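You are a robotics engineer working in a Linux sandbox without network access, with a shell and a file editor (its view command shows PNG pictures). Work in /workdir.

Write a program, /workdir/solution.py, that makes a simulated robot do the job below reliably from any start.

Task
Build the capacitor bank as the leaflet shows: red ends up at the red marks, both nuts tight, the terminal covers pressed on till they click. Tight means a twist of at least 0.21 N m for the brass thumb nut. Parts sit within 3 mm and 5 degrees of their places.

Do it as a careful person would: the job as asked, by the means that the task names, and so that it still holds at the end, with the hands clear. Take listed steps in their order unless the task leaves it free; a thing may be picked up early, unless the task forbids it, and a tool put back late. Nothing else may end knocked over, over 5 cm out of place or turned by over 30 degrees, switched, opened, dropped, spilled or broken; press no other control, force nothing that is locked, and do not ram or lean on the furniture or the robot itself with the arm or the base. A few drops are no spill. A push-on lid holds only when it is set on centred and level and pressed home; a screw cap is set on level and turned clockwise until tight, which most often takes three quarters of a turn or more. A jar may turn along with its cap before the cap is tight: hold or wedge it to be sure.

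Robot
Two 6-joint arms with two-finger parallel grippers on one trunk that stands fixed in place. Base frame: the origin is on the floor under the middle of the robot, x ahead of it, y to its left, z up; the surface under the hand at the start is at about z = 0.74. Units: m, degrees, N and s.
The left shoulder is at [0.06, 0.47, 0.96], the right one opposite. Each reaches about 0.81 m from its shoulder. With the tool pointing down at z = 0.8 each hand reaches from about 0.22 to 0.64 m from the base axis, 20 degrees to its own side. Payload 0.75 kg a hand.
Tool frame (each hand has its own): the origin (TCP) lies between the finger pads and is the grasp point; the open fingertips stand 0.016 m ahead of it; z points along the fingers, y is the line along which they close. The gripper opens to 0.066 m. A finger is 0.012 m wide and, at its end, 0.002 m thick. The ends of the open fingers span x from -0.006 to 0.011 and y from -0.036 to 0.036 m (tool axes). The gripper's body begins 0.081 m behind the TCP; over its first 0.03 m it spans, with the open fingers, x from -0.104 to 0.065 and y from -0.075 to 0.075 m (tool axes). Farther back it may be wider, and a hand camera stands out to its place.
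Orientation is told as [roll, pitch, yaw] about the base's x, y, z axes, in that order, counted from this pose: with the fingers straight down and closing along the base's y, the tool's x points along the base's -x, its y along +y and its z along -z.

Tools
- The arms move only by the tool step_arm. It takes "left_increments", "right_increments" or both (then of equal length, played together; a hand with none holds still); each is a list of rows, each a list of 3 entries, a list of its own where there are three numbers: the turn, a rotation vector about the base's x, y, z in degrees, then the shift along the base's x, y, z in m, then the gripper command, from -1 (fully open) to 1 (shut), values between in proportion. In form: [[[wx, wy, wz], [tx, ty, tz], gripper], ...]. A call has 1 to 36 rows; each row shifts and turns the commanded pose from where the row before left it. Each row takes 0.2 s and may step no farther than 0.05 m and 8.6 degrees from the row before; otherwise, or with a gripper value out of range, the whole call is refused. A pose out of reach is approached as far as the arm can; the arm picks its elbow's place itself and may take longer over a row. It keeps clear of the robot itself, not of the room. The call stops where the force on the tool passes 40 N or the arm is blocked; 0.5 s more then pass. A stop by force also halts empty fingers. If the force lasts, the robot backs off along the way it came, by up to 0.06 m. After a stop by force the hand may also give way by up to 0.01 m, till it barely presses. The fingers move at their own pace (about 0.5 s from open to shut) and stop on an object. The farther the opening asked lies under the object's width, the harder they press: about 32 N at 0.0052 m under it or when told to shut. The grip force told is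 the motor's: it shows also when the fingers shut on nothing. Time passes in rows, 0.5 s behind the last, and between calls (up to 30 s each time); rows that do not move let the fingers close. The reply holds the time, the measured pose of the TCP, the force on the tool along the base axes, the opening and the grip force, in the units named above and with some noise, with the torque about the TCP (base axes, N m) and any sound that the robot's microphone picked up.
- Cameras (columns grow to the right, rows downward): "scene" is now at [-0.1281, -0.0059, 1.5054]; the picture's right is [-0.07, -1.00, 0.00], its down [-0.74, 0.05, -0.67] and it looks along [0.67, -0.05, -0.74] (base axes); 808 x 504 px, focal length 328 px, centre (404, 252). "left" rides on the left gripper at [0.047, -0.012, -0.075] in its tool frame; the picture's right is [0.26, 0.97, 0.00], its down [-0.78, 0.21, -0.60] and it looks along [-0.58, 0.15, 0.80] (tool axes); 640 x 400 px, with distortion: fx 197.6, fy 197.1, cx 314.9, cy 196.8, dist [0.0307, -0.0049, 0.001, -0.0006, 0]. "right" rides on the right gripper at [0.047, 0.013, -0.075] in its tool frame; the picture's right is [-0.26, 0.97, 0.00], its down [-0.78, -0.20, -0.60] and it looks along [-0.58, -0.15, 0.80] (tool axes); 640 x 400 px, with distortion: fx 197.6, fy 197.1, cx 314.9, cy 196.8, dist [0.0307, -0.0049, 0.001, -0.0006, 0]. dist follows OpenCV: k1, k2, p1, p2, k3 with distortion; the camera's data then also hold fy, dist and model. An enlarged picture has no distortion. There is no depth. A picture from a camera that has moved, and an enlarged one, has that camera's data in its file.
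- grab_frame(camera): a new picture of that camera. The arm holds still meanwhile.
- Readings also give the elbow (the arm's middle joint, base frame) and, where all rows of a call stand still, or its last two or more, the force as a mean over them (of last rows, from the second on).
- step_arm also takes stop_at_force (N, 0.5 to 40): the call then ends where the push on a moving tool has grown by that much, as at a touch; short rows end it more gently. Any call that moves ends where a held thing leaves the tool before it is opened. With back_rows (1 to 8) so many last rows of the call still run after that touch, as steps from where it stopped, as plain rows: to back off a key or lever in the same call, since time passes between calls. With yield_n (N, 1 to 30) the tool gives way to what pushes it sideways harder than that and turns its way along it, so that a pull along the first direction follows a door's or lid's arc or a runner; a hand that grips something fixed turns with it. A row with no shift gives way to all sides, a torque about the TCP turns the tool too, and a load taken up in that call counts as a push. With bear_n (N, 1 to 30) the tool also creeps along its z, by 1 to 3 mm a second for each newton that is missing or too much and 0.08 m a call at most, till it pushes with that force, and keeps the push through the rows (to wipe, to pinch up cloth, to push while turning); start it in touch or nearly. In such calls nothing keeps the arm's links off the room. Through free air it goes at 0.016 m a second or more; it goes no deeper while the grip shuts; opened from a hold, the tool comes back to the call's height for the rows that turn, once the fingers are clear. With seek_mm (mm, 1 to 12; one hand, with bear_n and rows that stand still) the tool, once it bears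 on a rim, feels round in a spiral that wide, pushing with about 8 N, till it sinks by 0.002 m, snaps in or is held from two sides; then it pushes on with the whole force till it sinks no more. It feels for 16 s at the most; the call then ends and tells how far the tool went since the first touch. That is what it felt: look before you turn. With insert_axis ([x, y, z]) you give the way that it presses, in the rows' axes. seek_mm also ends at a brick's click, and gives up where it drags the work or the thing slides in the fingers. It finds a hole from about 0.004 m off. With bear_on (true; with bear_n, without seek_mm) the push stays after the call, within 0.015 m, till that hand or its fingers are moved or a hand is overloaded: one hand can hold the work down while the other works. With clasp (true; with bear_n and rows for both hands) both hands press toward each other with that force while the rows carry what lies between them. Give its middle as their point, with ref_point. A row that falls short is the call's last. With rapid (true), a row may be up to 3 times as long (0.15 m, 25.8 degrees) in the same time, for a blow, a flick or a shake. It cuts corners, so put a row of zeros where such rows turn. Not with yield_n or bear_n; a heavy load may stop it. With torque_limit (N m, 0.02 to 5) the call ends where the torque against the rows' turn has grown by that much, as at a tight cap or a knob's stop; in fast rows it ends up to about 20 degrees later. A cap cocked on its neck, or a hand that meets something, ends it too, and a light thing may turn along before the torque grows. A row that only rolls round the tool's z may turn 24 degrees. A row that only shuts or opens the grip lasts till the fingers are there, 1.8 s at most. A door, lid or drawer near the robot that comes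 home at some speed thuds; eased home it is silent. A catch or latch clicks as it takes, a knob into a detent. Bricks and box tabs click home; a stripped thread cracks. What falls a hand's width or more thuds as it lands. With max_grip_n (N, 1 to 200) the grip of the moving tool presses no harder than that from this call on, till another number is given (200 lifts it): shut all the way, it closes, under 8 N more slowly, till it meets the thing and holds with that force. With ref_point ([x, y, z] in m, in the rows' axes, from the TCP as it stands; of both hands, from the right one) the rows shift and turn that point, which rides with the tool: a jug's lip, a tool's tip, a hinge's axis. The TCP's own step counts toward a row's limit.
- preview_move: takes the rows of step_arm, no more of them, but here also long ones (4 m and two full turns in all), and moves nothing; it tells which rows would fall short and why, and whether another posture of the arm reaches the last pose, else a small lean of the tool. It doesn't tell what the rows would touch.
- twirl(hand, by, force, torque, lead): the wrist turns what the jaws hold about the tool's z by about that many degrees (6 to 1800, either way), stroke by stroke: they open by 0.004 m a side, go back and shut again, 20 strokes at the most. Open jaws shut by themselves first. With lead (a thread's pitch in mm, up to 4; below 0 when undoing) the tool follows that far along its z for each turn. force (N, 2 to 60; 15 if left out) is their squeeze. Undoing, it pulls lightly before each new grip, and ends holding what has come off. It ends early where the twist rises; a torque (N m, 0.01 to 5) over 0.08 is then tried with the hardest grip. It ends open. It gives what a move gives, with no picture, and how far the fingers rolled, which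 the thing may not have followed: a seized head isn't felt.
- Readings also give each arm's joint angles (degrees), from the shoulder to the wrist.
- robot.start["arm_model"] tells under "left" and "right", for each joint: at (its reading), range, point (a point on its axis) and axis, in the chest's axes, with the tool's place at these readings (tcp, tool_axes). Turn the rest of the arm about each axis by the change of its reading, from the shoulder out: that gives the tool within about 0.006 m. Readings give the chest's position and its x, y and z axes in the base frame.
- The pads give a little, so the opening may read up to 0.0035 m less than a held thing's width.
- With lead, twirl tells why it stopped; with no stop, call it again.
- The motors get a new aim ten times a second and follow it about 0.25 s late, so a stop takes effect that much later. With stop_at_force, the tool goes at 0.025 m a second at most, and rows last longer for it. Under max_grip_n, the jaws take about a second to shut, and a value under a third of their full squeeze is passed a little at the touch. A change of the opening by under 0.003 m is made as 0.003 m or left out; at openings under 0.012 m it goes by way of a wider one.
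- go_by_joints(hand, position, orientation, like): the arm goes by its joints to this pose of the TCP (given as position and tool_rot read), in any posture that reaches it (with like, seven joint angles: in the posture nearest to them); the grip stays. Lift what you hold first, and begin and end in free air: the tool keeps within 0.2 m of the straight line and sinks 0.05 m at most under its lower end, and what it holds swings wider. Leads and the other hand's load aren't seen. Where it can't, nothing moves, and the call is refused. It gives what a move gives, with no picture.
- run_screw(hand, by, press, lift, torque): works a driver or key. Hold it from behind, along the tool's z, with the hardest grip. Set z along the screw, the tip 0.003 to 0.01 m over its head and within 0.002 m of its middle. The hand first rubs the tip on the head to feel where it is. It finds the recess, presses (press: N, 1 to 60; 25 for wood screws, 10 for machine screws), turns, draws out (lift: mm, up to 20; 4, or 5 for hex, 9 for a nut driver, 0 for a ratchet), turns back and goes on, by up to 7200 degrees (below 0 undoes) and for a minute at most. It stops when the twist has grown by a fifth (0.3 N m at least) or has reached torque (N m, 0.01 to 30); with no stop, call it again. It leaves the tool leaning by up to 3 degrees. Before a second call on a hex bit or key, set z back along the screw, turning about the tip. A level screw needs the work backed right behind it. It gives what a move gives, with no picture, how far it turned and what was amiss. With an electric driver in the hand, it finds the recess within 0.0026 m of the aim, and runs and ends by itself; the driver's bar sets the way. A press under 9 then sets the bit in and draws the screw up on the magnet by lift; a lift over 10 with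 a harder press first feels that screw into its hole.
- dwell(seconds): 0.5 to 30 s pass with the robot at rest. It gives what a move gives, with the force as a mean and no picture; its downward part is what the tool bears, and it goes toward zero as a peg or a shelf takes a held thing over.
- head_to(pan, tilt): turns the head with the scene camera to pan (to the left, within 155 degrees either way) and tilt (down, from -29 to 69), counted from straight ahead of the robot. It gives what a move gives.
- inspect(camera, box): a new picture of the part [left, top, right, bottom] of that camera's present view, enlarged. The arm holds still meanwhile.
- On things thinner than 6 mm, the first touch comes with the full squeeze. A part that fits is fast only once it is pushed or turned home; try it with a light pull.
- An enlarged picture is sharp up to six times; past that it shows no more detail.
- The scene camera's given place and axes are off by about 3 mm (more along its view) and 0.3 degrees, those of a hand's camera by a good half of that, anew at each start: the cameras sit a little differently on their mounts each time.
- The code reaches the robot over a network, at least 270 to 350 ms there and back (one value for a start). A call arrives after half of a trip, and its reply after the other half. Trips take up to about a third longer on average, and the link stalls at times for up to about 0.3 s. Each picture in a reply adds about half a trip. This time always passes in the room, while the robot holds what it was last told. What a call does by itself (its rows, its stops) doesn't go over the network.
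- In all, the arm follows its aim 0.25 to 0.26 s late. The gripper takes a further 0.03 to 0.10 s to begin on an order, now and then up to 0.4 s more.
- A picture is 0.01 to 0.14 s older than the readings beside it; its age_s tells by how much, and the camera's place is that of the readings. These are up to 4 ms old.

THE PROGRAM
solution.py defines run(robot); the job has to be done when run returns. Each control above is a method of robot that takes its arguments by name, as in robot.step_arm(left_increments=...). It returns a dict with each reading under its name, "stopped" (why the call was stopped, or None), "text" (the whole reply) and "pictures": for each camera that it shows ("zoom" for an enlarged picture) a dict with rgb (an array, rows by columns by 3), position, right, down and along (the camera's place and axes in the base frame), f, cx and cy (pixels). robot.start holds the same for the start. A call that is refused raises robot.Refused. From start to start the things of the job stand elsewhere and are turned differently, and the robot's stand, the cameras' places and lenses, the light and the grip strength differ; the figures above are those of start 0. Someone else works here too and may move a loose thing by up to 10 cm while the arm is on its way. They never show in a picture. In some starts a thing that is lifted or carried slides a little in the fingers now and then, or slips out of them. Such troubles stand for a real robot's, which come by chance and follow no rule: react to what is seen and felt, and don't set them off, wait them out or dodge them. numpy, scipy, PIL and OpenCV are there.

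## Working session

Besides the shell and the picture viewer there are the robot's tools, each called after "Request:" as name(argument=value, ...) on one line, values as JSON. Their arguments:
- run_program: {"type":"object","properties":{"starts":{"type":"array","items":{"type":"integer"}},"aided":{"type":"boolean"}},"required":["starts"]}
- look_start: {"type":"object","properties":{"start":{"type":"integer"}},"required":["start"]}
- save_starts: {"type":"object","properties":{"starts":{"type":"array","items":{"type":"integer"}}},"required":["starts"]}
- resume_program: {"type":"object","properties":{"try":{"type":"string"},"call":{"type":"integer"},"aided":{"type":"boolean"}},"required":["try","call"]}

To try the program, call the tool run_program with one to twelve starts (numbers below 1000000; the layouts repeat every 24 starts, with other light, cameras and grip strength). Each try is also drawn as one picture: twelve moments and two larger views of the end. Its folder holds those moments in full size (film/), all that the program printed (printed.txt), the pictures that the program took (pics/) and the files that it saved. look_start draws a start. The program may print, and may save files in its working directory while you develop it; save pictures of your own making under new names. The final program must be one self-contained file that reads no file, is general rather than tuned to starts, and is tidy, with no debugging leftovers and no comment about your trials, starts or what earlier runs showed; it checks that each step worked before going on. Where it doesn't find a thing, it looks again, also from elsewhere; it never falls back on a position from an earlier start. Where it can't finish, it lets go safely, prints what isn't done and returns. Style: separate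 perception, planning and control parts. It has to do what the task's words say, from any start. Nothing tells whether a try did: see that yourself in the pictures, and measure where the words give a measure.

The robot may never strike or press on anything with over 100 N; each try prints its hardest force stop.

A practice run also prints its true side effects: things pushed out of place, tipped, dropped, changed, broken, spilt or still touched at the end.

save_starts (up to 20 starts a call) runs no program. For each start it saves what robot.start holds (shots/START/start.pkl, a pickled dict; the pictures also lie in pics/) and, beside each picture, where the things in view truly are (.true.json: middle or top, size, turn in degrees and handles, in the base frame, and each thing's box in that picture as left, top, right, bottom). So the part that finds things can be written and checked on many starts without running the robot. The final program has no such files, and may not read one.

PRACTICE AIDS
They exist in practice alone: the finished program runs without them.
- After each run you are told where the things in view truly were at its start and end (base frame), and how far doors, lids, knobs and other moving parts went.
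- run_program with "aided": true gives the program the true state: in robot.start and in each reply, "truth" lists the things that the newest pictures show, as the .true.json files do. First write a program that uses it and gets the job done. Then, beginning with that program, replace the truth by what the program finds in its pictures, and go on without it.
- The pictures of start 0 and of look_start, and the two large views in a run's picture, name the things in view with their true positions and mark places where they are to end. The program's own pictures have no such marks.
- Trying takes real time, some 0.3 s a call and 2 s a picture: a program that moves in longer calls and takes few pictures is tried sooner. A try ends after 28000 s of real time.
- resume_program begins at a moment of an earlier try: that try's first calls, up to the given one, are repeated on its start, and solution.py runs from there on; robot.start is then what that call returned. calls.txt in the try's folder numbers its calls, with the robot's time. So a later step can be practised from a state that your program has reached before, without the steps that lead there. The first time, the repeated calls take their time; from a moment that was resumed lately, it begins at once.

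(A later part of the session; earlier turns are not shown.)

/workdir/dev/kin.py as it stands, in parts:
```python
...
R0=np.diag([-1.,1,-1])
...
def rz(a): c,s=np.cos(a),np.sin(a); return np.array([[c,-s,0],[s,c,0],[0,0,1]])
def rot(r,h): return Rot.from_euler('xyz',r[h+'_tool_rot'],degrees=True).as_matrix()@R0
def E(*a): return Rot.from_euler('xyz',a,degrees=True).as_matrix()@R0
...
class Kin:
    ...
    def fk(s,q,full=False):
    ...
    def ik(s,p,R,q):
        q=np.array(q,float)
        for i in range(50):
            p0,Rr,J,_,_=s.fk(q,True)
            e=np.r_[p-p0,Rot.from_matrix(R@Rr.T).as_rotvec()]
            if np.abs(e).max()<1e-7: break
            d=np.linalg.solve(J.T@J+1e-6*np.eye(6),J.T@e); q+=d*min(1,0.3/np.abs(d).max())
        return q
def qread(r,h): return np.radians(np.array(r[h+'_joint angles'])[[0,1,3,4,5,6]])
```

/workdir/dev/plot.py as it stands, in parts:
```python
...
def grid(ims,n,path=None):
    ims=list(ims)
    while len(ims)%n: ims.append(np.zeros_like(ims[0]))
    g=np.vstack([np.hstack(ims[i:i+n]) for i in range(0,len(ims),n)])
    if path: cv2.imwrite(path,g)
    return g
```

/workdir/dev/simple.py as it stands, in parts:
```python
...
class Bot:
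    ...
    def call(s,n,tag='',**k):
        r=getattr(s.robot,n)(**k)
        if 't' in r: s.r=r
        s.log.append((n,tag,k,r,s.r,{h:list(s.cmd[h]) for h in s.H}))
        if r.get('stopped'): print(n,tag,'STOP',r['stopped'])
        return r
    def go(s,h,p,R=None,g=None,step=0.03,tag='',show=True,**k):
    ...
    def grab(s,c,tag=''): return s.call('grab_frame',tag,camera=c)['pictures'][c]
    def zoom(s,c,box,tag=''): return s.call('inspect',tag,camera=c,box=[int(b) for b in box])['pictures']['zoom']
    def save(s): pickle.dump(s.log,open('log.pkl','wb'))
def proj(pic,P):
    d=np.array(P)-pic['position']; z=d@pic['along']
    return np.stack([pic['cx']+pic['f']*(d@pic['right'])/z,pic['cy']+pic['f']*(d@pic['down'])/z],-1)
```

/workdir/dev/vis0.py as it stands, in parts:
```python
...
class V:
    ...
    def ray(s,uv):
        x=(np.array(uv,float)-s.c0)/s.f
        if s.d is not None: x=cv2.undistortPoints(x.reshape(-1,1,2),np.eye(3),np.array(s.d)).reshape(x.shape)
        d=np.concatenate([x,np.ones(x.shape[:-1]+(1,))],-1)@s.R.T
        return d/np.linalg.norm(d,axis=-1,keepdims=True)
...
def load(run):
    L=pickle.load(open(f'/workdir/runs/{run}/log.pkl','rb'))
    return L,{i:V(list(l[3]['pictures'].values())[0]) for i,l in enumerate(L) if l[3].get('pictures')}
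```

View /workdir/dev/a.png

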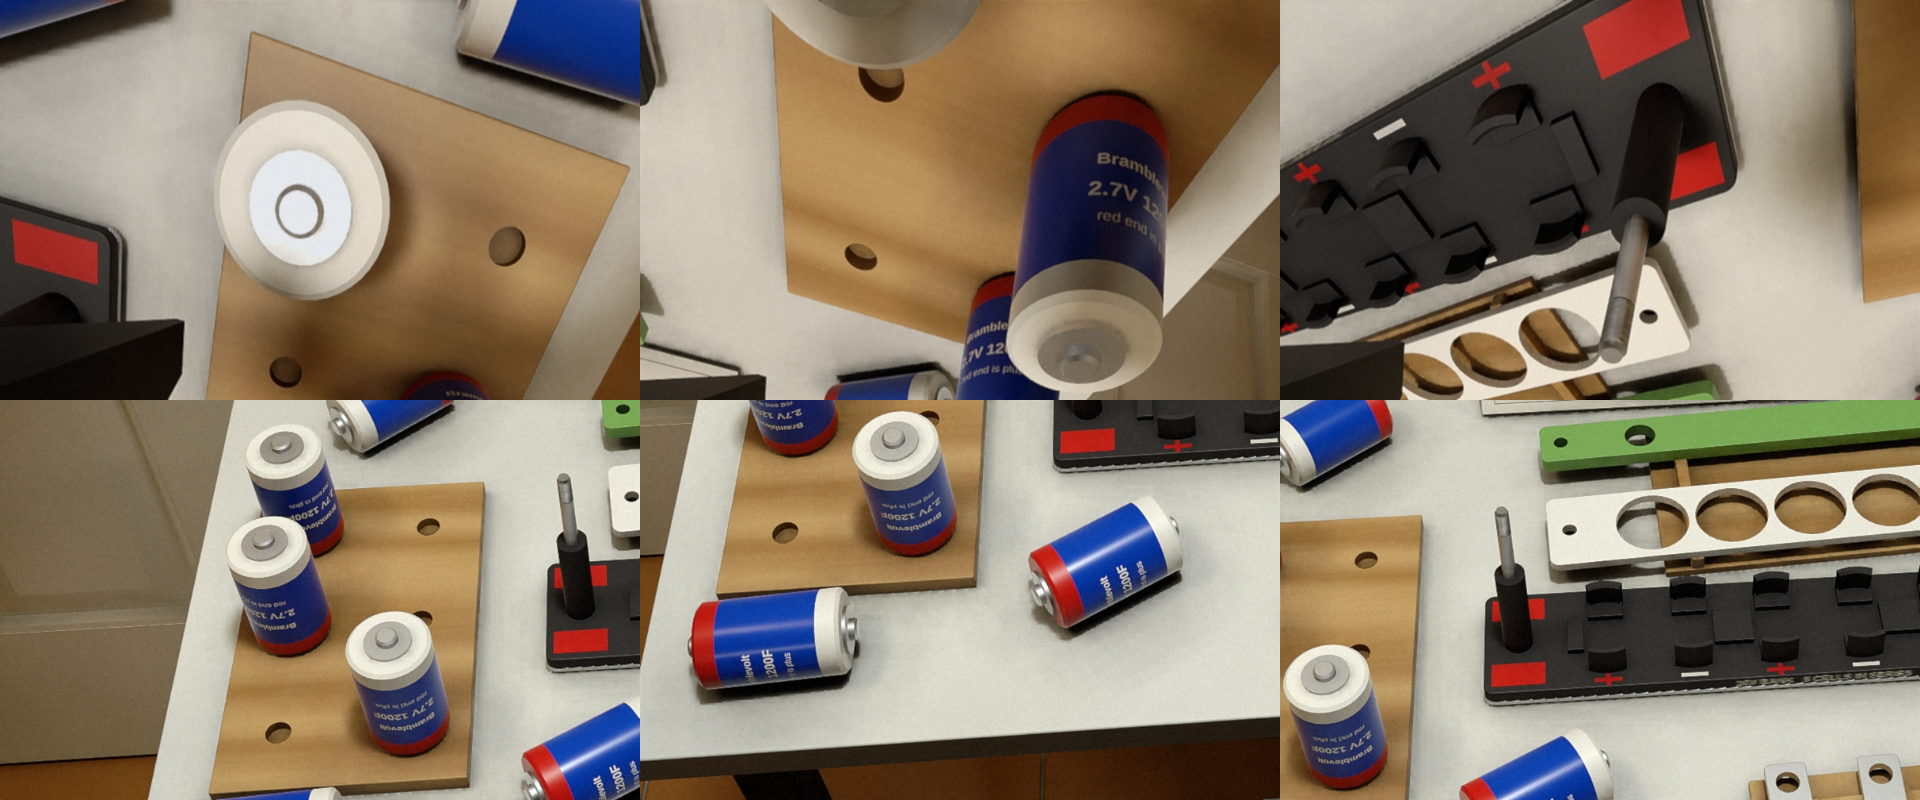

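```bash
cd /workdir; cat > dev/exp3.py <<'EOF'
def run(robot):
    b=Bot(robot); rng=np.random.default_rng(1)
    b.go('left',[0.28,0.42,1.0],E(0,0,0)); b.go('right',[0.28,-0.45,1.0],E(0,0,0))
    sc=b.grab('scene','scene')
    for P,hw in [((0.5,-0.13,0.76),100),((0.45,0.15,0.76),100),((0.45,-0.35,0.76),100)]:
        u,v=proj(sc,P); hw*=sc['f']/328; b.zoom('scene',[u-hw,v-hw*.625,u+hw,v+hw*.625],'scene')
    def ok(h,p,R):
        k=b.K[h]; q=k.ik(np.array(p),R,qread(b.r,h)); d=np.degrees(q)
        return np.linalg.norm(k.fk(q)[0]-p)<1e-4 and d[4]>20 and d[1]<66 and d[2]>25 and abs(d[5])<165
    for h in ('right','left'):
        n=0
        while n<36:
            if h=='right': p=[rng.uniform(0.38,0.55),rng.uniform(-0.3,0.0),rng.uniform(0.9,0.96)]; R=rz(np.radians(rng.uniform(-30,120))); lean=Rot.from_rotvec([rng.uniform(-5,30),rng.uniform(-25,5),0],degrees=True).as_matrix()
            else: p=[rng.uniform(0.36,0.55),rng.uniform(-0.02,0.15),rng.uniform(0.9,0.96)]; R=rz(np.radians(rng.uniform(-120,10))); lean=Rot.from_rotvec([rng.uniform(-30,5),rng.uniform(-25,5),0],degrees=True).as_matrix()
            R=lean@R@R0
            if not ok(h,p,R): continue
            if n==0: b.go(h,[p[0],p[1],1.0],R,show=False)
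            b.go(h,p,R,show=False); b.grab(h,'rand'); n+=1
        p,R=([0.46,-0.15,0.90],E(0,0,70)) if h=='right' else ([0.44,0.06,0.92],E(-5,-5,-70))
        b.go(h,p,R); k=b.K[h]; q0=k.ik(np.array(p),R,qread(b.r,h))
        for j in (0,3,4,5):
            for a in np.array([1,2,3,2,1,0,-1,-2,-3,-2,-1,0])*(0.5 if j==0 else 2 if j==5 else 1):
                b.go(h,*k.fk(q0+np.radians(a)*np.eye(6)[j]),show=False); b.grab(h,f'j{j}')
        b.go(h,[p[0],p[1],0.98],R)
        if h=='right': b.go(h,[0.58,-0.2,0.92],E(0,-20,0))
        else: b.go(h,[0.5,0.1,0.95],E(0,-20,-30))
        for g in (-1,-0.7,-0.4,-0.1,0.2,0.5,0.8,1):
            b.go(h,b.cmd[h][0],g=g); b.call('dwell',seconds=0.5); b.grab(h,'finger'); b.zoom(h,[220,90,420,215],'finger')
        b.go(h,[0.28,0.42 if h=='left' else -0.45,1.0],E(0,0,0),g=-1)
    b.save()
EOF
cat dev/kin.py dev/simple.py dev/exp3.py > solution.py
```

```text
(no output)
```

Request:
run_program(starts=[0,1,2])

```text
start 0: the program ran to its end; ended at 463 s after 416 calls; force stops 0; side effects: none; picture: runs/006_start0/film.png
truly, at the start (base frame, m): capacitor cell middle [0.32, 0.221, 0.763], turned 1.0 degrees; capacitor cell middle [0.471, 0.228, 0.792], turned 74.0 degrees; capacitor cell middle [0.355, 0.043, 0.763], turned -65.0 degrees; capacitor cell middle [0.395, 0.152, 0.792], turned 102.0 degrees; capacitor cell middle [0.657, 0.183, 0.763], turned -54.0 degrees; capacitor cell middle [0.547, 0.228, 0.792], turned 130.0 degrees; link bar middle [0.329, -0.099, 0.756], turned 3.0 degrees; link bar middle [0.331, -0.151, 0.756], turned 0.0 degrees; link bar middle [0.332, -0.203, 0.756], turned 2.0 degrees; link bar middle [0.334, -0.255, 0.756], turned 4.0 degrees; link bar middle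 [0.336, -0.307, 0.756], turned 1.0 degrees; cell spacer middle [0.564, -0.163, 0.759], turned -87.0 degrees; clamp bar middle [0.641, -0.159, 0.761], turned -87.0 degrees; red terminal middle [0.621, -0.399, 0.756], turned -8.0 degrees; white terminal middle [0.519, -0.456, 0.756], turned -137.0 degrees; red terminal cover middle [0.406, -0.404, 0.751], turned -105.0 degrees
truly, at the end (base frame, m): capacitor cell middle [0.32, 0.221, 0.763], turned 1.0 degrees; capacitor cell middle [0.471, 0.228, 0.792], turned 74.0 degrees; capacitor cell middle [0.355, 0.043, 0.763], turned -65.0 degrees; capacitor cell middle [0.395, 0.152, 0.792], turned 102.0 degrees; capacitor cell middle [0.657, 0.183, 0.763], turned -54.0 degrees; capacitor cell middle [0.547, 0.228, 0.792], turned 130.0 degrees; link bar middle [0.329, -0.099, 0.756], turned 3.0 degrees; link bar middle [0.331, -0.151, 0.756], turned 0.0 degrees; link bar middle [0.332, -0.203, 0.756], turned 2.0 degrees; link bar middle [0.334, -0.255, 0.756], turned 4.0 degrees; link bar middle [0.336, -0.307, 0.756], turned 1.0 degrees; cell spacer middle [0.564, -0.163, 0.759], turned -87.0 degrees; clamp bar middle [0.641, -0.159, 0.761], turned -87.0 degrees; red terminal middle [0.621, -0.399, 0.756], turned -8.0 degrees; white terminal middle [0.519, -0.456, 0.756], turned -137.0 degrees; red terminal cover middle [0.406, -0.404, 0.751], turned -105.0 degrees
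.066
2 right  [ 0.28 -0.45  1.  ] err mm [-1.7  0.2  3.5] deg [0.1 0.2 0.2] [10.9, 3.1, 3.8] 0.066
80 right  [ 0.46 -0.15  0.9 ] err mm [ -8.  -10.9   2.4] deg [ 0.2  0.7 -1.6] [-14.8, -10.9, -1.8] 0.066
177 right  [ 0.46 -0.15  0.98] err mm [ -4.4  -9.  -18.5] deg [-1.1  2.5 -1.5] [1.4, -0.7, -8.1] 0.066
178 right  [ 0.58 -0.2   0.92] err mm [-9.1 -6.5  1. ] deg [ 0.5  0.5 -1.1] [-16.7, -8.8, -0.9] 0.066
179 right  [ 0.58 -0.2   0.92] err mm [-8.5 -6.6  1.1] deg [ 0.5  0.3 -1.1] [-15.4, -8.5, -1.4] 0.066
183 right  [ 0.58 -0.2   0.92] err mm [-7.4 -6.7  1.2] deg [ 0.6  0.2 -1.4] [-19.0, -11.6, -2.6] 0.056
187 right  [ 0.58 -0.2   0.92] err mm [-6.7 -6.6  1.1] deg [ 0.6  0.1 -1.5] [-6.3, -3.7, 1.4] 0.046
191 right  [ 0.58 -0.2   0.92] err mm [-6.5 -6.6  0.8] deg [ 0.6  0.1 -1.5] [-8.2, -4.3, 1.4] 0.036
195 right  [ 0.58 -0.2   0.92] err mm [-6.  -6.5  0.5] deg [ 0.6 -0.  -1.4] [2.1, -0.1, 3.2] 0.026
199 right  [ 0.58 -0.2   0.92] err mm [-7.6 -6.8  0.1] deg [ 0.5  0.5 -1.5] [-18.0, -9.9, -2.8] 0.017
203 right  [ 0.58 -0.2   0.92] err mm [-7.1 -6.7  0.4] deg [ 0.5  0.4 -1.5] [-10.4, -4.7, -0.7] 0.006
207 right  [ 0.58 -0.2   0.92] err mm [-6.6 -6.7  0.3] deg [ 0.5  0.4 -1.5] [-9.9, -5.4, 0.8] 0.0
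211 right  [ 0.28 -0.45  1.  ] err mm [ 0.9 -8.7  5. ] deg [ 0.3 -0.  -1.7] [11.5, 2.3, 2.3] 0.0658
285 left  [0.44 0.06 0.92] err mm [-2.   2.9 -1.3] deg [-0.3  1.4 -0. ] [-12.5, 12.0, -1.8] 0.066
382 left  [0.44 0.06 0.98] err mm [-0.2  0.4 -0.6] deg [-0.3  1.3 -0.5] [-19.0, 18.7, -6.6] 0.066
383 left  [0.5  0.1  0.95] err mm [ -1.8  -1.4 -21.8] deg [ 0.6  2.2 -1.2] [17.9, -15.3, 0.5] 0.066
384 left  [0.5  0.1  0.95] err mm [ -1.5  -1.1 -21.8] deg [ 0.7  2.1 -1. ] [17.4, -15.8, 0.0] 0.066
388 left  [0.5  0.1  0.95] err mm [ -1.3   0.1 -21.3] deg [ 0.5  1.9 -1. ] [18.7, -15.9, -0.3] 0.056
392 left  [0.5  0.1  0.95] err mm [ -2.4   1.5 -20.5] deg [ 0.7  2.1 -1. ] [1.0, 0.5, -5.7] 0.046
396 left  [0.5  0.1  0.95] err mm [ -1.2   0.4 -19.7] deg [ 0.4  1.8 -1. ] [16.7, -14.4, 0.7] 0.036
400 left  [0.5  0.1  0.95] err mm [ -1.7   1.1 -19.2] deg [ 0.4  1.8 -0.9] [-1.5, 1.0, -6.0] 0.026
404 left  [0.5  0.1  0.95] err mm [ -1.8   1.1 -17.8] deg [ 0.4  1.8 -0.9] [-3.2, 3.7, -6.1] 0.016
408 left  [0.5  0.1  0.95] err mm [ -1.2   0.7 -16.3] deg [ 0.4  1.8 -0.9] [0.7, -0.4, -2.7] 0.006
412 left  [0.5  0.1  0.95] err mm [ -1.3   0.6 -15.5] deg [ 0.2  1.7 -0.9] [7.0, -7.2, -0.3] 0.0
416 left  [0.28 0.42 1.  ] err mm [ 6.1 -3.   4.9] deg [-0.8  0.  -0.3] [10.1, -2.9, 2.7] 0.066

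start 1: the program ran to its end; ended at 489 s after 416 calls; force stops 0; side effects: none; picture: runs/006_start1/film.png
truly, at the start (base frame, m): capacitor cell middle [0.312, 0.274, 0.763], turned 149.0 degrees; capacitor cell middle [0.471, 0.228, 0.792], turned 74.0 degrees; capacitor cell middle [0.384, 0.044, 0.763], turned 109.0 degrees; capacitor cell middle [0.395, 0.152, 0.792], turned 102.0 degrees; capacitor cell middle [0.678, 0.145, 0.763], turned -29.0 degrees; capacitor cell middle [0.547, 0.228, 0.792], turned 130.0 degrees; link bar middle [0.329, -0.117, 0.756], turned 5.0 degrees; link bar middle [0.333, -0.168, 0.756], turned 2.0 degrees; link bar middle [0.337, -0.22, 0.756], turned 4.0 degrees; link bar middle [0.341, -0.272, 0.756], turned 6.0 degrees; link bar middle [0.344, -0.324, 0.756], turned 3.0 degrees; cell spacer middle [0.565, -0.13, 0.759], turned -93.0 degrees; clamp bar middle [0.642, -0.134, 0.761], turned -93.0 degrees; red terminal middle [0.665, -0.42, 0.756], turned -38.0 degrees; white terminal middle [0.575, -0.433, 0.756], turned 63.0 degrees; red terminal cover middle [0.505, -0.394, 0.751], turned 80.0 degrees
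truly, at the end (base frame, m): capacitor cell middle [0.312, 0.274, 0.763], turned 149.0 degrees; capacitor cell middle [0.471, 0.228, 0.792], turned 74.0 degrees; capacitor cell middle [0.384, 0.044, 0.763], turned 109.0 degrees; capacitor cell middle [0.395, 0.152, 0.792], turned 102.0 degrees; capacitor cell middle [0.678, 0.145, 0.763], turned -29.0 degrees; capacitor cell middle [0.547, 0.228, 0.792], turned 130.0 degrees; link bar middle [0.329, -0.117, 0.756], turned 5.0 degrees; link bar middle [0.333, -0.168, 0.756], turned 2.0 degrees; link bar middle [0.337, -0.22, 0.756], turned 4.0 degrees; link bar middle [0.341, -0.272, 0.756], turned 6.0 degrees; link bar middle [0.344, -0.324, 0.756], turned 3.0 degrees; cell spacer middle [0.565, -0.13, 0.759], turned -93.0 degrees; clamp bar middle [0.642, -0.134, 0.761], turned -93.0 degrees; red terminal middle [0.665, -0.42, 0.756], turned -38.0 degrees; white terminal middle [0.575, -0.433, 0.756], turned 63.0 degrees; red terminal cover middle [0.505, -0.394, 0.751], turned 80.0 degrees
[3.  1.1 4.9] deg [0.4 0.1 0.1] [11.1, 2.6, 2.8] 0.0661
80 right  [ 0.46 -0.15  0.9 ] err mm [ -9.5 -15.2   3.4] deg [-0.2  1.1 -3.1] [-17.5, -11.7, -2.7] 0.0661
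177 right  [ 0.46 -0.15  0.98] err mm [ -7.3 -14.4 -20.3] deg [-1.6  3.1 -2.9] [-3.1, -2.4, -8.8] 0.0661
178 right  [ 0.58 -0.2   0.92] err mm [-11.6 -13.1   0.6] deg [ 1.2  1.3 -2.2] [-19.3, -9.3, -1.7] 0.0661
179 right  [ 0.58 -0.2   0.92] err mm [-10.7 -12.9   0.9] deg [ 1.3  1.1 -2.3] [-17.1, -9.2, -1.0] 0.0661
183 right  [ 0.58 -0.2   0.92] err mm [ -9.7 -12.7   1.4] deg [ 1.4  0.9 -2.6] [-10.3, -4.7, 1.3] 0.056
187 right  [ 0.58 -0.2   0.92] err mm [ -8.6 -13.1   1.4] deg [ 1.3  0.7 -2.5] [-14.4, -8.3, -0.6] 0.0461
191 right  [ 0.58 -0.2   0.92] err mm [ -7.3 -12.2   1.7] deg [ 1.5  0.3 -2.6] [7.0, 3.6, 5.6] 0.036
195 right  [ 0.58 -0.2   0.92] err mm [ -8.4 -13.    0.6] deg [ 1.3  0.7 -2.5] [-16.3, -9.3, -2.5] 0.0261
199 right  [ 0.58 -0.2   0.92] err mm [ -7.4 -12.6   1. ] deg [ 1.4  0.4 -2.6] [4.2, 2.7, 3.8] 0.0159
203 right  [ 0.58 -0.2   0.92] err mm [ -8.1 -13.2   0. ] deg [ 1.2  0.7 -2.7] [-16.9, -8.6, -2.3] 0.0061
207 right  [ 0.58 -0.2   0.92] err mm [ -7.  -12.6   0.5] deg [ 1.4  0.5 -2.6] [4.9, 2.4, 4.2] 0.0
211 right  [ 0.28 -0.45  1.  ] err mm [ -2.4 -11.2   6.3] deg [ 0.5  0.3 -3.2] [11.5, 1.9, 3.2] 0.0658
285 left  [0.44 0.06 0.92] err mm [-2.2  2.4 -0.3] deg [-0.4  1.6  0.2] [-20.2, 19.8, -5.0] 0.0661
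382 left  [0.44 0.06 0.98] err mm [-1.1  0.8 -0.7] deg [-0.3  1.6 -0.4] [-22.0, 22.0, -8.6] 0.0661
383 left  [0.5  0.1  0.95] err mm [ -2.9  -2.7 -18.8] deg [ 0.4  2.5 -1. ] [19.8, -17.3, 1.5] 0.0661
384 left  [0.5  0.1  0.95] err mm [ -2.5  -2.5 -19. ] deg [ 0.4  2.4 -1. ] [18.8, -16.6, 1.4] 0.0661
388 left  [0.5  0.1  0.95] err mm [ -2.   -1.3 -19.2] deg [ 0.5  2.1 -1. ] [19.7, -17.1, 1.2] 0.056
392 left  [0.5  0.1  0.95] err mm [ -2.3  -0.8 -18.9] deg [ 0.6  2.1 -1. ] [1.8, -2.2, -5.3] 0.0461
396 left  [0.5  0.1  0.95] err mm [ -2.6  -1.3 -17.5] deg [ 0.3  2.2 -0.9] [10.3, -9.8, -0.1] 0.036
400 left  [0.5  0.1  0.95] err mm [ -2.3  -1.1 -16.9] deg [ 0.3  2.2 -0.9] [8.7, -8.1, -1.5] 0.0261
404 left  [0.5  0.1  0.95] err mm [ -1.9  -0.7 -15.8] deg [ 0.3  2.  -0.9] [7.9, -6.9, -0.3] 0.0171
408 left  [0.5  0.1  0.95] err mm [ -1.8  -0.6 -15.2] deg [ 0.3  1.9 -1. ] [7.1, -6.9, -0.9] 0.0061
412 left  [0.5  0.1  0.95] err mm [ -2.1  -0.2 -14.5] deg [ 0.3  2.  -1. ] [-7.5, 6.1, -6.3] 0.0
416 left  [0.28 0.42 1.  ] err mm [ 1.6 -3.3  5.4] deg [-1.3  0.  -0.4] [10.8, -3.1, 3.5] 0.0658

start 2: the program ran to its end; ended at 445 s after 416 calls; force stops 0; side effects: none; picture: runs/006_start2/film.png
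truly, at the start (base frame, m): capacitor cell middle [0.319, 0.196, 0.763], turned 101.0 degrees; capacitor cell middle [0.498, 0.245, 0.792], turned 72.0 degrees; capacitor cell middle [0.326, 0.064, 0.763], turned 26.0 degrees; capacitor cell middle [0.419, 0.171, 0.792], turned 100.0 degrees; capacitor cell middle [0.666, 0.183, 0.763], turned 106.0 degrees; capacitor cell middle [0.574, 0.242, 0.792], turned 128.0 degrees; link bar middle [0.375, -0.031, 0.756], turned -2.0 degrees; link bar middle [0.372, -0.083, 0.756], turned -5.0 degrees; link bar middle [0.369, -0.135, 0.756], turned -3.0 degrees; link bar middle [0.366, -0.187, 0.756], turned -1.0 degrees; link bar middle [0.364, -0.239, 0.756], turned -4.0 degrees; cell spacer middle [0.566, -0.11, 0.759], turned -88.0 degrees; clamp bar middle [0.642, -0.107, 0.761], turned -88.0 degrees; red terminal middle [0.549, -0.413, 0.756], turned 109.0 degrees; white terminal middle [0.617, -0.49, 0.756], turned 70.0 degrees; red terminal cover middle [0.387, -0.357, 0.751], turned -169.0 degrees
truly, at the end (base frame, m): capacitor cell middle [0.319, 0.196, 0.763], turned 101.0 degrees; capacitor cell middle [0.498, 0.245, 0.792], turned 72.0 degrees; capacitor cell middle [0.326, 0.064, 0.763], turned 26.0 degrees; capacitor cell middle [0.419, 0.171, 0.792], turned 100.0 degrees; capacitor cell middle [0.666, 0.183, 0.763], turned 106.0 degrees; capacitor cell middle [0.574, 0.242, 0.792], turned 128.0 degrees; link bar middle [0.375, -0.031, 0.756], turned -2.0 degrees; link bar middle [0.372, -0.083, 0.756], turned -5.0 degrees; link bar middle [0.369, -0.135, 0.756], turned -3.0 degrees; link bar middle [0.366, -0.187, 0.756], turned -1.0 degrees; link bar middle [0.364, -0.239, 0.756], turned -4.0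 degrees; cell spacer middle [0.566, -0.11, 0.759], turned -88.0 degrees; clamp bar middle [0.642, -0.107, 0.761], turned -88.0 degrees; red terminal middle [0.549, -0.413, 0.756], turned 109.0 degrees; white terminal middle [0.617, -0.49, 0.756], turned 70.0 degrees; red terminal cover middle [0.387, -0.357, 0.751], turned -169.0 degrees
] deg [0.4 0.7 0.2] [13.1, 1.5, 5.1] 0.0659
80 right  [ 0.46 -0.15  0.9 ] err mm [-11.5 -16.2   1.4] deg [-0.1  1.2 -2.9] [-16.7, -12.7, -2.2] 0.0659
177 right  [ 0.46 -0.15  0.98] err mm [ -7.6 -12.7 -18.1] deg [-1.3  3.3 -3. ] [-1.8, -2.1, -7.3] 0.0659
178 right  [ 0.58 -0.2   0.92] err mm [-11.1 -13.7  -1. ] deg [ 1.3  1.1 -2.1] [-18.7, -11.0, -2.1] 0.0659
179 right  [ 0.58 -0.2   0.92] err mm [-10.7 -13.7  -0.7] deg [ 1.3  1.  -2.2] [-18.3, -9.4, -1.9] 0.0659
183 right  [ 0.58 -0.2   0.92] err mm [ -9.3 -14.3  -0.9] deg [ 1.3  0.8 -2.5] [-20.0, -12.1, -3.7] 0.0559
187 right  [ 0.58 -0.2   0.92] err mm [ -8.4 -14.1  -0.4] deg [ 1.2  0.7 -2.6] [-5.2, -3.4, 1.4] 0.0459
191 right  [ 0.58 -0.2   0.92] err mm [ -7.6 -13.7  -0.4] deg [ 1.4  0.5 -2.5] [-3.1, -1.7, 3.4] 0.0359
195 right  [ 0.58 -0.2   0.92] err mm [ -8.8 -14.3  -1.4] deg [ 1.2  0.9 -2.6] [-18.2, -9.1, -2.1] 0.0259
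199 right  [ 0.58 -0.2   0.92] err mm [ -7.5 -13.5  -0.8] deg [ 1.5  0.6 -2.6] [4.3, 3.8, 4.0] 0.0159
203 right  [ 0.58 -0.2   0.92] err mm [ -7.6 -13.9  -1.4] deg [ 1.4  0.7 -2.6] [-3.2, -2.2, 1.1] 0.0059
207 right  [ 0.58 -0.2   0.92] err mm [ -7.5 -14.2  -1.7] deg [ 1.3  0.6 -2.5] [-3.0, -1.9, -0.3] 0.0
211 right  [ 0.28 -0.45  1.  ] err mm [ -1.2 -12.9   5. ] deg [ 0.8  0.3 -3. ] [12.4, 0.6, 3.1] 0.0656
285 left  [0.44 0.06 0.92] err mm [-0.1  0.5  0.9] deg [-0.5  1.4 -0. ] [-22.3, 20.3, -5.5] 0.0659
382 left  [0.44 0.06 0.98] err mm [-0.6 -2.   0.2] deg [-0.5  1.5 -0.5] [-24.6, 23.3, -9.9] 0.0659
383 left  [0.5  0.1  0.95] err mm [ -1.5  -4.4 -17.6] deg [ 0.7  2.3 -1. ] [21.3, -18.3, 1.4] 0.0659
384 left  [0.5  0.1  0.95] err mm [ -1.3  -4.  -17.4] deg [ 0.7  2.1 -0.9] [20.0, -18.0, 1.0] 0.0659
388 left  [0.5  0.1  0.95] err mm [ -1.3  -3.6 -16.6] deg [ 0.7  2.1 -0.9] [11.1, -10.3, -2.0] 0.0559
392 left  [0.5  0.1  0.95] err mm [ -1.3  -3.4 -15.7] deg [ 0.6  2.  -0.9] [9.2, -9.1, -1.1] 0.0459
396 left  [0.5  0.1  0.95] err mm [ -1.   -3.3 -14.5] deg [ 0.6  1.9 -0.8] [11.8, -10.1, -0.3] 0.0359
400 left  [0.5  0.1  0.95] err mm [ -0.7  -3.3 -14.4] deg [ 0.4  1.8 -0.8] [18.4, -15.8, 1.9] 0.0259
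404 left  [0.5  0.1  0.95] err mm [ -1.5  -3.3 -14.5] deg [ 0.3  2.  -0.8] [2.3, -2.6, -4.9] 0.0159
408 left  [0.5  0.1  0.95] err mm [ -0.9  -3.4 -13.4] deg [ 0.2  1.8 -0.8] [12.5, -11.3, 0.6] 0.0059
412 left  [0.5  0.1  0.95] err mm [ -1.1  -2.7 -13. ] deg [ 0.3  1.8 -0.7] [8.6, -7.9, -0.5] 0.0
416 left  [0.28 0.42 1.  ] err mm [-0.2 -3.7  3.6] deg [-0.9  0.1 -0.4] [12.8, -4.2, 3.6] 0.0659
```

```bash
cd /workdir; python3 - <<'EOF'
import sys; sys.path.insert(0,'/workdir/dev')
from vis0 import *; from plot import grid
L,W=load('006_start0')
I=[i for i in W if L[i][1]=='finger' and L[i][0]=='grab_frame']
print(I,[L[i][4]['right_grip_width'] for i in I[:8]])
ims=[]
for i in (I[0],I[2],I[4],I[7]):
    im=cv2.resize((255*(W[i].rgb[:,:,::-1]/255.)**0.5).astype(np.uint8),(960,600),interpolation=cv2.INTER_CUBIC)
    ims.append(im)
grid(ims,2,'/workdir/dev/a.png')
EOF
```

```text
[180, 184, 188, 192, 196, 200, 204, 208, 385, 389, 393, 397, 401, 405, 409, 413] [0.066, 0.056, 0.046, 0.036, 0.026, 0.017, 0.006, 0.0]
```

View /workdir/dev/a.png

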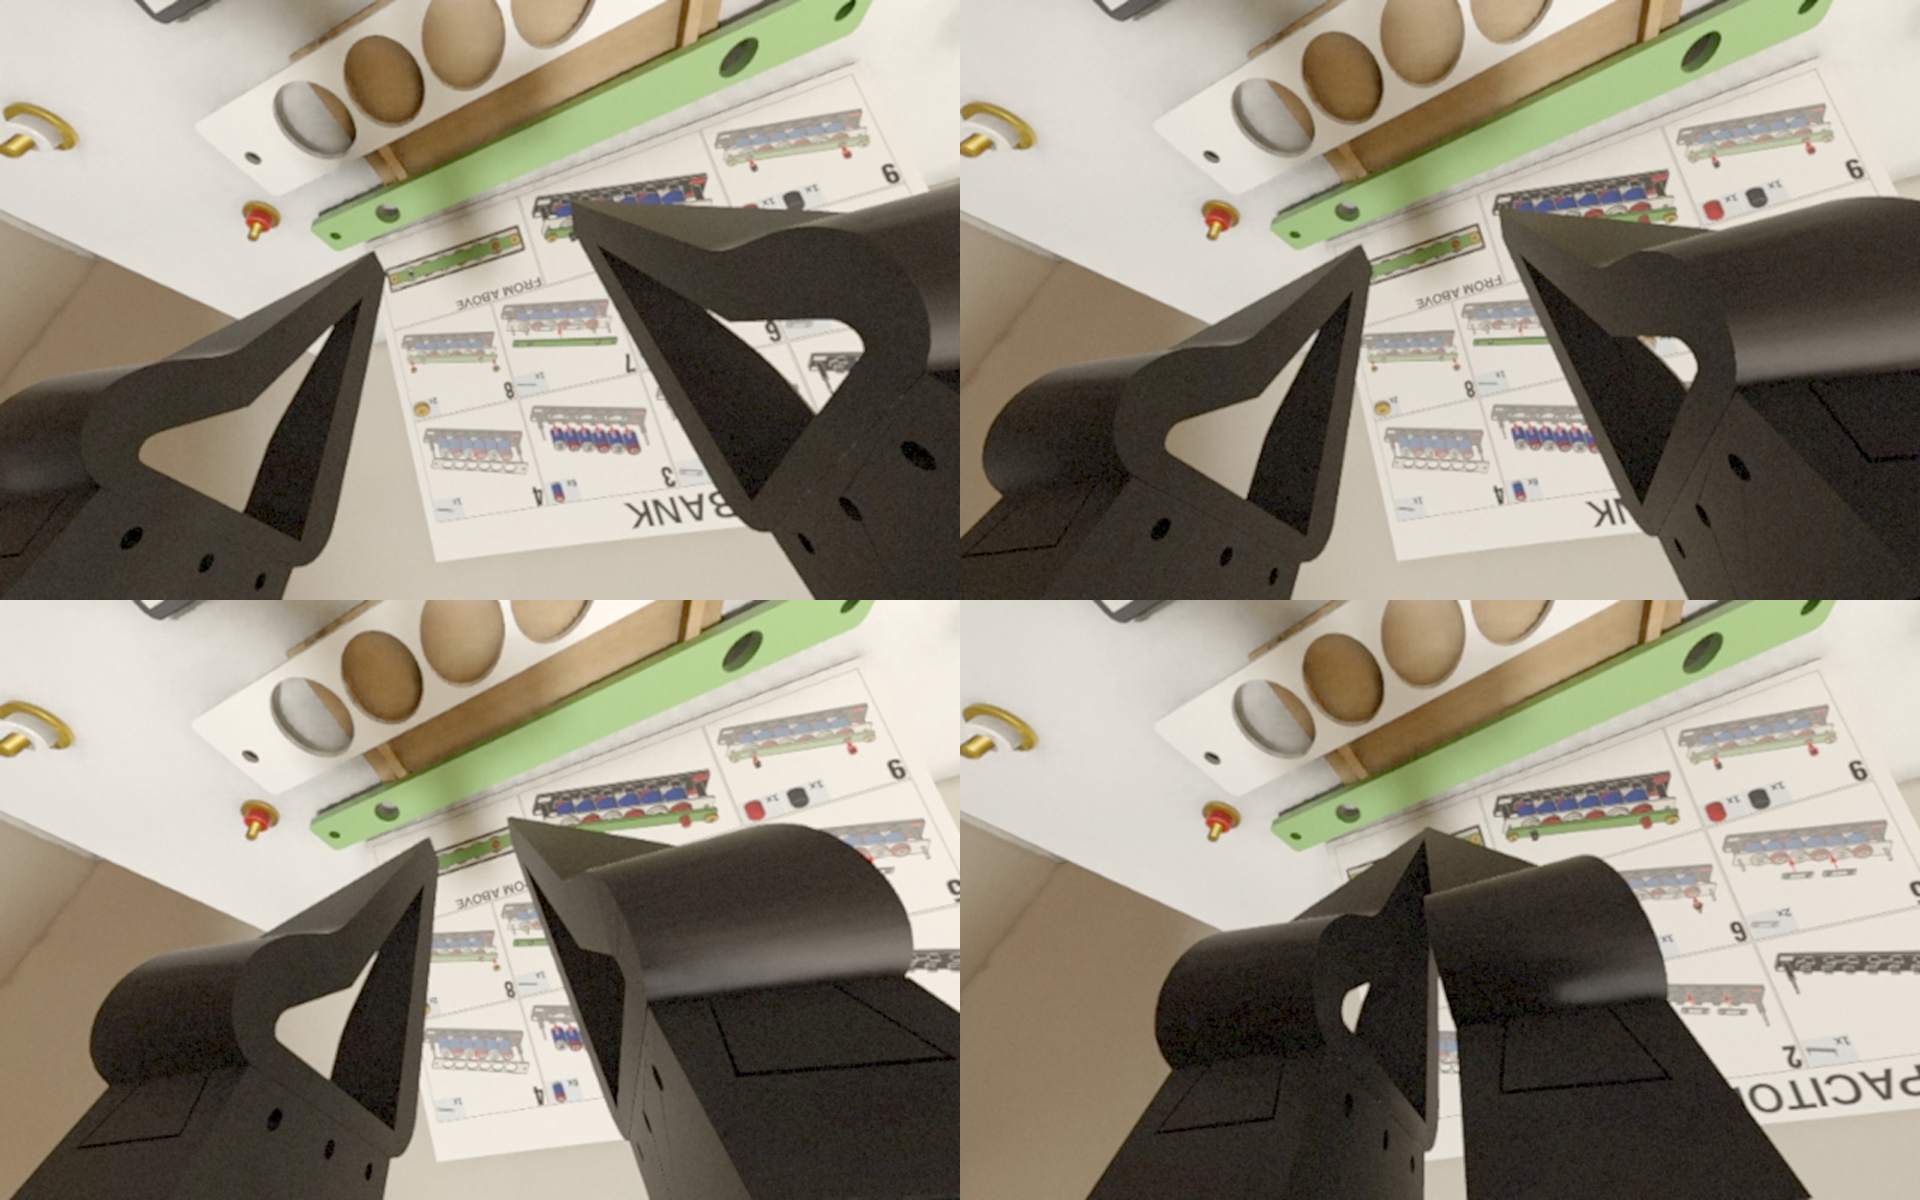

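```bash
cd /workdir; python3 - <<'EOF'
import sys; sys.path.insert(0,'/workdir/dev')
from vis0 import *; from kin import *
np.set_printoptions(precision=1,suppress=True)
L,W=load('006_start0')
def tool(i,h='right'):
    r=L[i][4]; return np.array(r[h+'_position']),rot(r,h)
def un(i,uv,y):
    p,R=tool(i); v=W[i]; c=R.T@(v.c-p); d=v.ray((np.array(uv)+0.5)/1.5-0.5)@R
    return (c+d*((y-c[1])/d[...,1:2]))*1e3
p,R=tool(180); print((R.T@(W[180].c-p))*1e3); np.set_printoptions(precision=4); print(R.T@W[180].R); p,R=tool(385,'left'); print((R.T@(W[385].c-p))*1e3, R.T@W[385].R); np.set_printoptions(precision=1)
print(un(180,[(374,252),(385,273),(228,355),(150,372),(100,405),(82,450),(97,483),(0,580),(322,550),(295,567),(278,600),(360,300),(302,540),(140,455),(240,408)],-0.033))
print(un(180,[(573,202),(575,234),(725,250),(810,228),(890,255),(928,320),(925,370),(750,520),(770,530),(815,600),(602,248),(753,500)],0.033))
def tri(obs):
    A=np.zeros((3,3)); b=np.zeros(3)
    for i,uv,sg in obs:
        p,R=tool(i); v=W[i]; w=L[i][4]['right_grip_width']; c=R.T@(v.c-p); d=v.ray((np.array(uv)+0.5)/1.5-0.5)@R
        c=c*[1,sg,1]-[0,w/2,0]; d=d*[1,sg,1]; M=np.eye(3)-np.outer(d,d); A+=M; b+=M@c
    return np.linalg.solve(A,b)*1e3
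print('tip',tri([(180,(374,252),-1),(180,(573,202),1),(188,(1361-960,245),-1),(188,(1501-960,209),1),(196,(431,238),-1),(196,(509,217),1)]))
print('outer corner',tri([(196,(108,486),-1),(196,(908,378),1),(208,(1170-960,470),-1),(208,(1665-960,402),1),(188,(1002-960,498),-1)]))
print('outer notch',tri([(196,(268,335),-1),(196,(645,250),1),(208,(1293-960,320),-1),(208,(1535-960,266),1),(180,(835,212),1),(180,(150,360),-1)]))
print('inner corner',tri([(196,(247,464),-1),(196,(648,402),1),(180,(97,483),-1),(180,(925,370),1)]))
EOF
```

```text
[ 47.   12.4 -75. ]
[[-0.2542 -0.7757 -0.5777]
 [ 0.9672 -0.2043 -0.1512]
 [-0.0008 -0.5971  0.8022]]
[ 46.9178 -12.7786 -75.4898] [[ 0.2568 -0.776  -0.576 ]
 [ 0.9665  0.2058  0.1536]
 [-0.0006 -0.5962  0.8029]]
[[  8.  -33.   16.4]
 [ -0.9 -33.   16.4]
 [ 22.5 -33.  -43.1]
 [ 28.3 -33.  -50.8]
 [ 29.2 -33.  -55.8]
 [ 27.2 -33.  -59.5]
 [ 23.9 -33.  -61.2]
 [ 24.3 -33.  -68.5]
 [-15.5 -33.  -57.9]
 [ -9.8 -33.  -61.3]
 [ -8.7 -33.  -65.2]
 [  3.9 -33.   -5.8]
 [ -9.1 -33.  -58. ]
 [ 22.5 -33.  -57.9]
 [ 15.6 -33.  -47.9]]
[[ 10.9  33.   10.3]
 [  0.6  33.   10.1]
 [ 26.9  33.  -48.3]
 [ 32.4  33.  -55.1]
 [ 32.8  33.  -59.8]
 [ 30.5  33.  -62.7]
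 [ 27.8  33.  -63.9]
 [ -2.3  33.  -62. ]
 [  0.7  33.  -63.7]
 [  0.5  33.  -68.9]
 [  8.5  33.  -13.7]
 [  1.3  33.  -61.2]]
tip [ 6.8  1.6 20. ]
outer corner [ 19.7  26.2 -59.6]
outer notch [ 21.3  19.3 -37.7]
inner corner [ 19.4   8.7 -58.9]
```

```bash
cd /workdir; cat > dev/fing.py <<'EOF'
import sys; sys.path.insert(0,'/workdir/dev')
from vis0 import *; from kin import *
np.set_printoptions(precision=1,suppress=True)
L,W=load('006_start0')
def tool(i,h='right'):
    r=L[i][4]; return np.array(r[h+'_position']),rot(r,h)
def tri(obs):
    A=np.zeros((3,3)); b=np.zeros(3)
    for i,uv,sg in obs:
        p,R=tool(i); v=W[i]; w=L[i][4]['right_grip_width']; c=R.T@(v.c-p); d=v.ray((np.array(uv)+0.5)/1.5-0.5)@R
        c=c*[1,sg,1]-[0,w/2,0]; d=d*[1,sg,1]; M=np.eye(3)-np.outer(d,d); A+=M; b+=M@c
    return np.linalg.solve(A,b)*1e3
for a,b in [((374,252),(573,202)),((385,273),(575,234)),((228,355),(725,250)),((150,372),(810,228)),((100,405),(890,255)),((82,450),(928,320)),((322,550),(750,520)),((295,567),(770,530)),((360,300),(602,248)),((302,540),(753,500))]:
    print(tri([(180,a,-1),(180,b,1)]))
EOF
python3 dev/fing.py
```

```text
[ 5.6  2.9 22.4]
[-4.1  2.4 20.7]
[ 17.7   9.3 -36.4]
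[ 24.2  11.  -44.6]
[ 24.4  12.3 -50.6]
[ 22.6  10.  -56.4]
[-33.6  13.1 -53.3]
[-23.   10.5 -58. ]
[-1.3  5.3  2.2]
[-22.2  10.6 -54. ]
```

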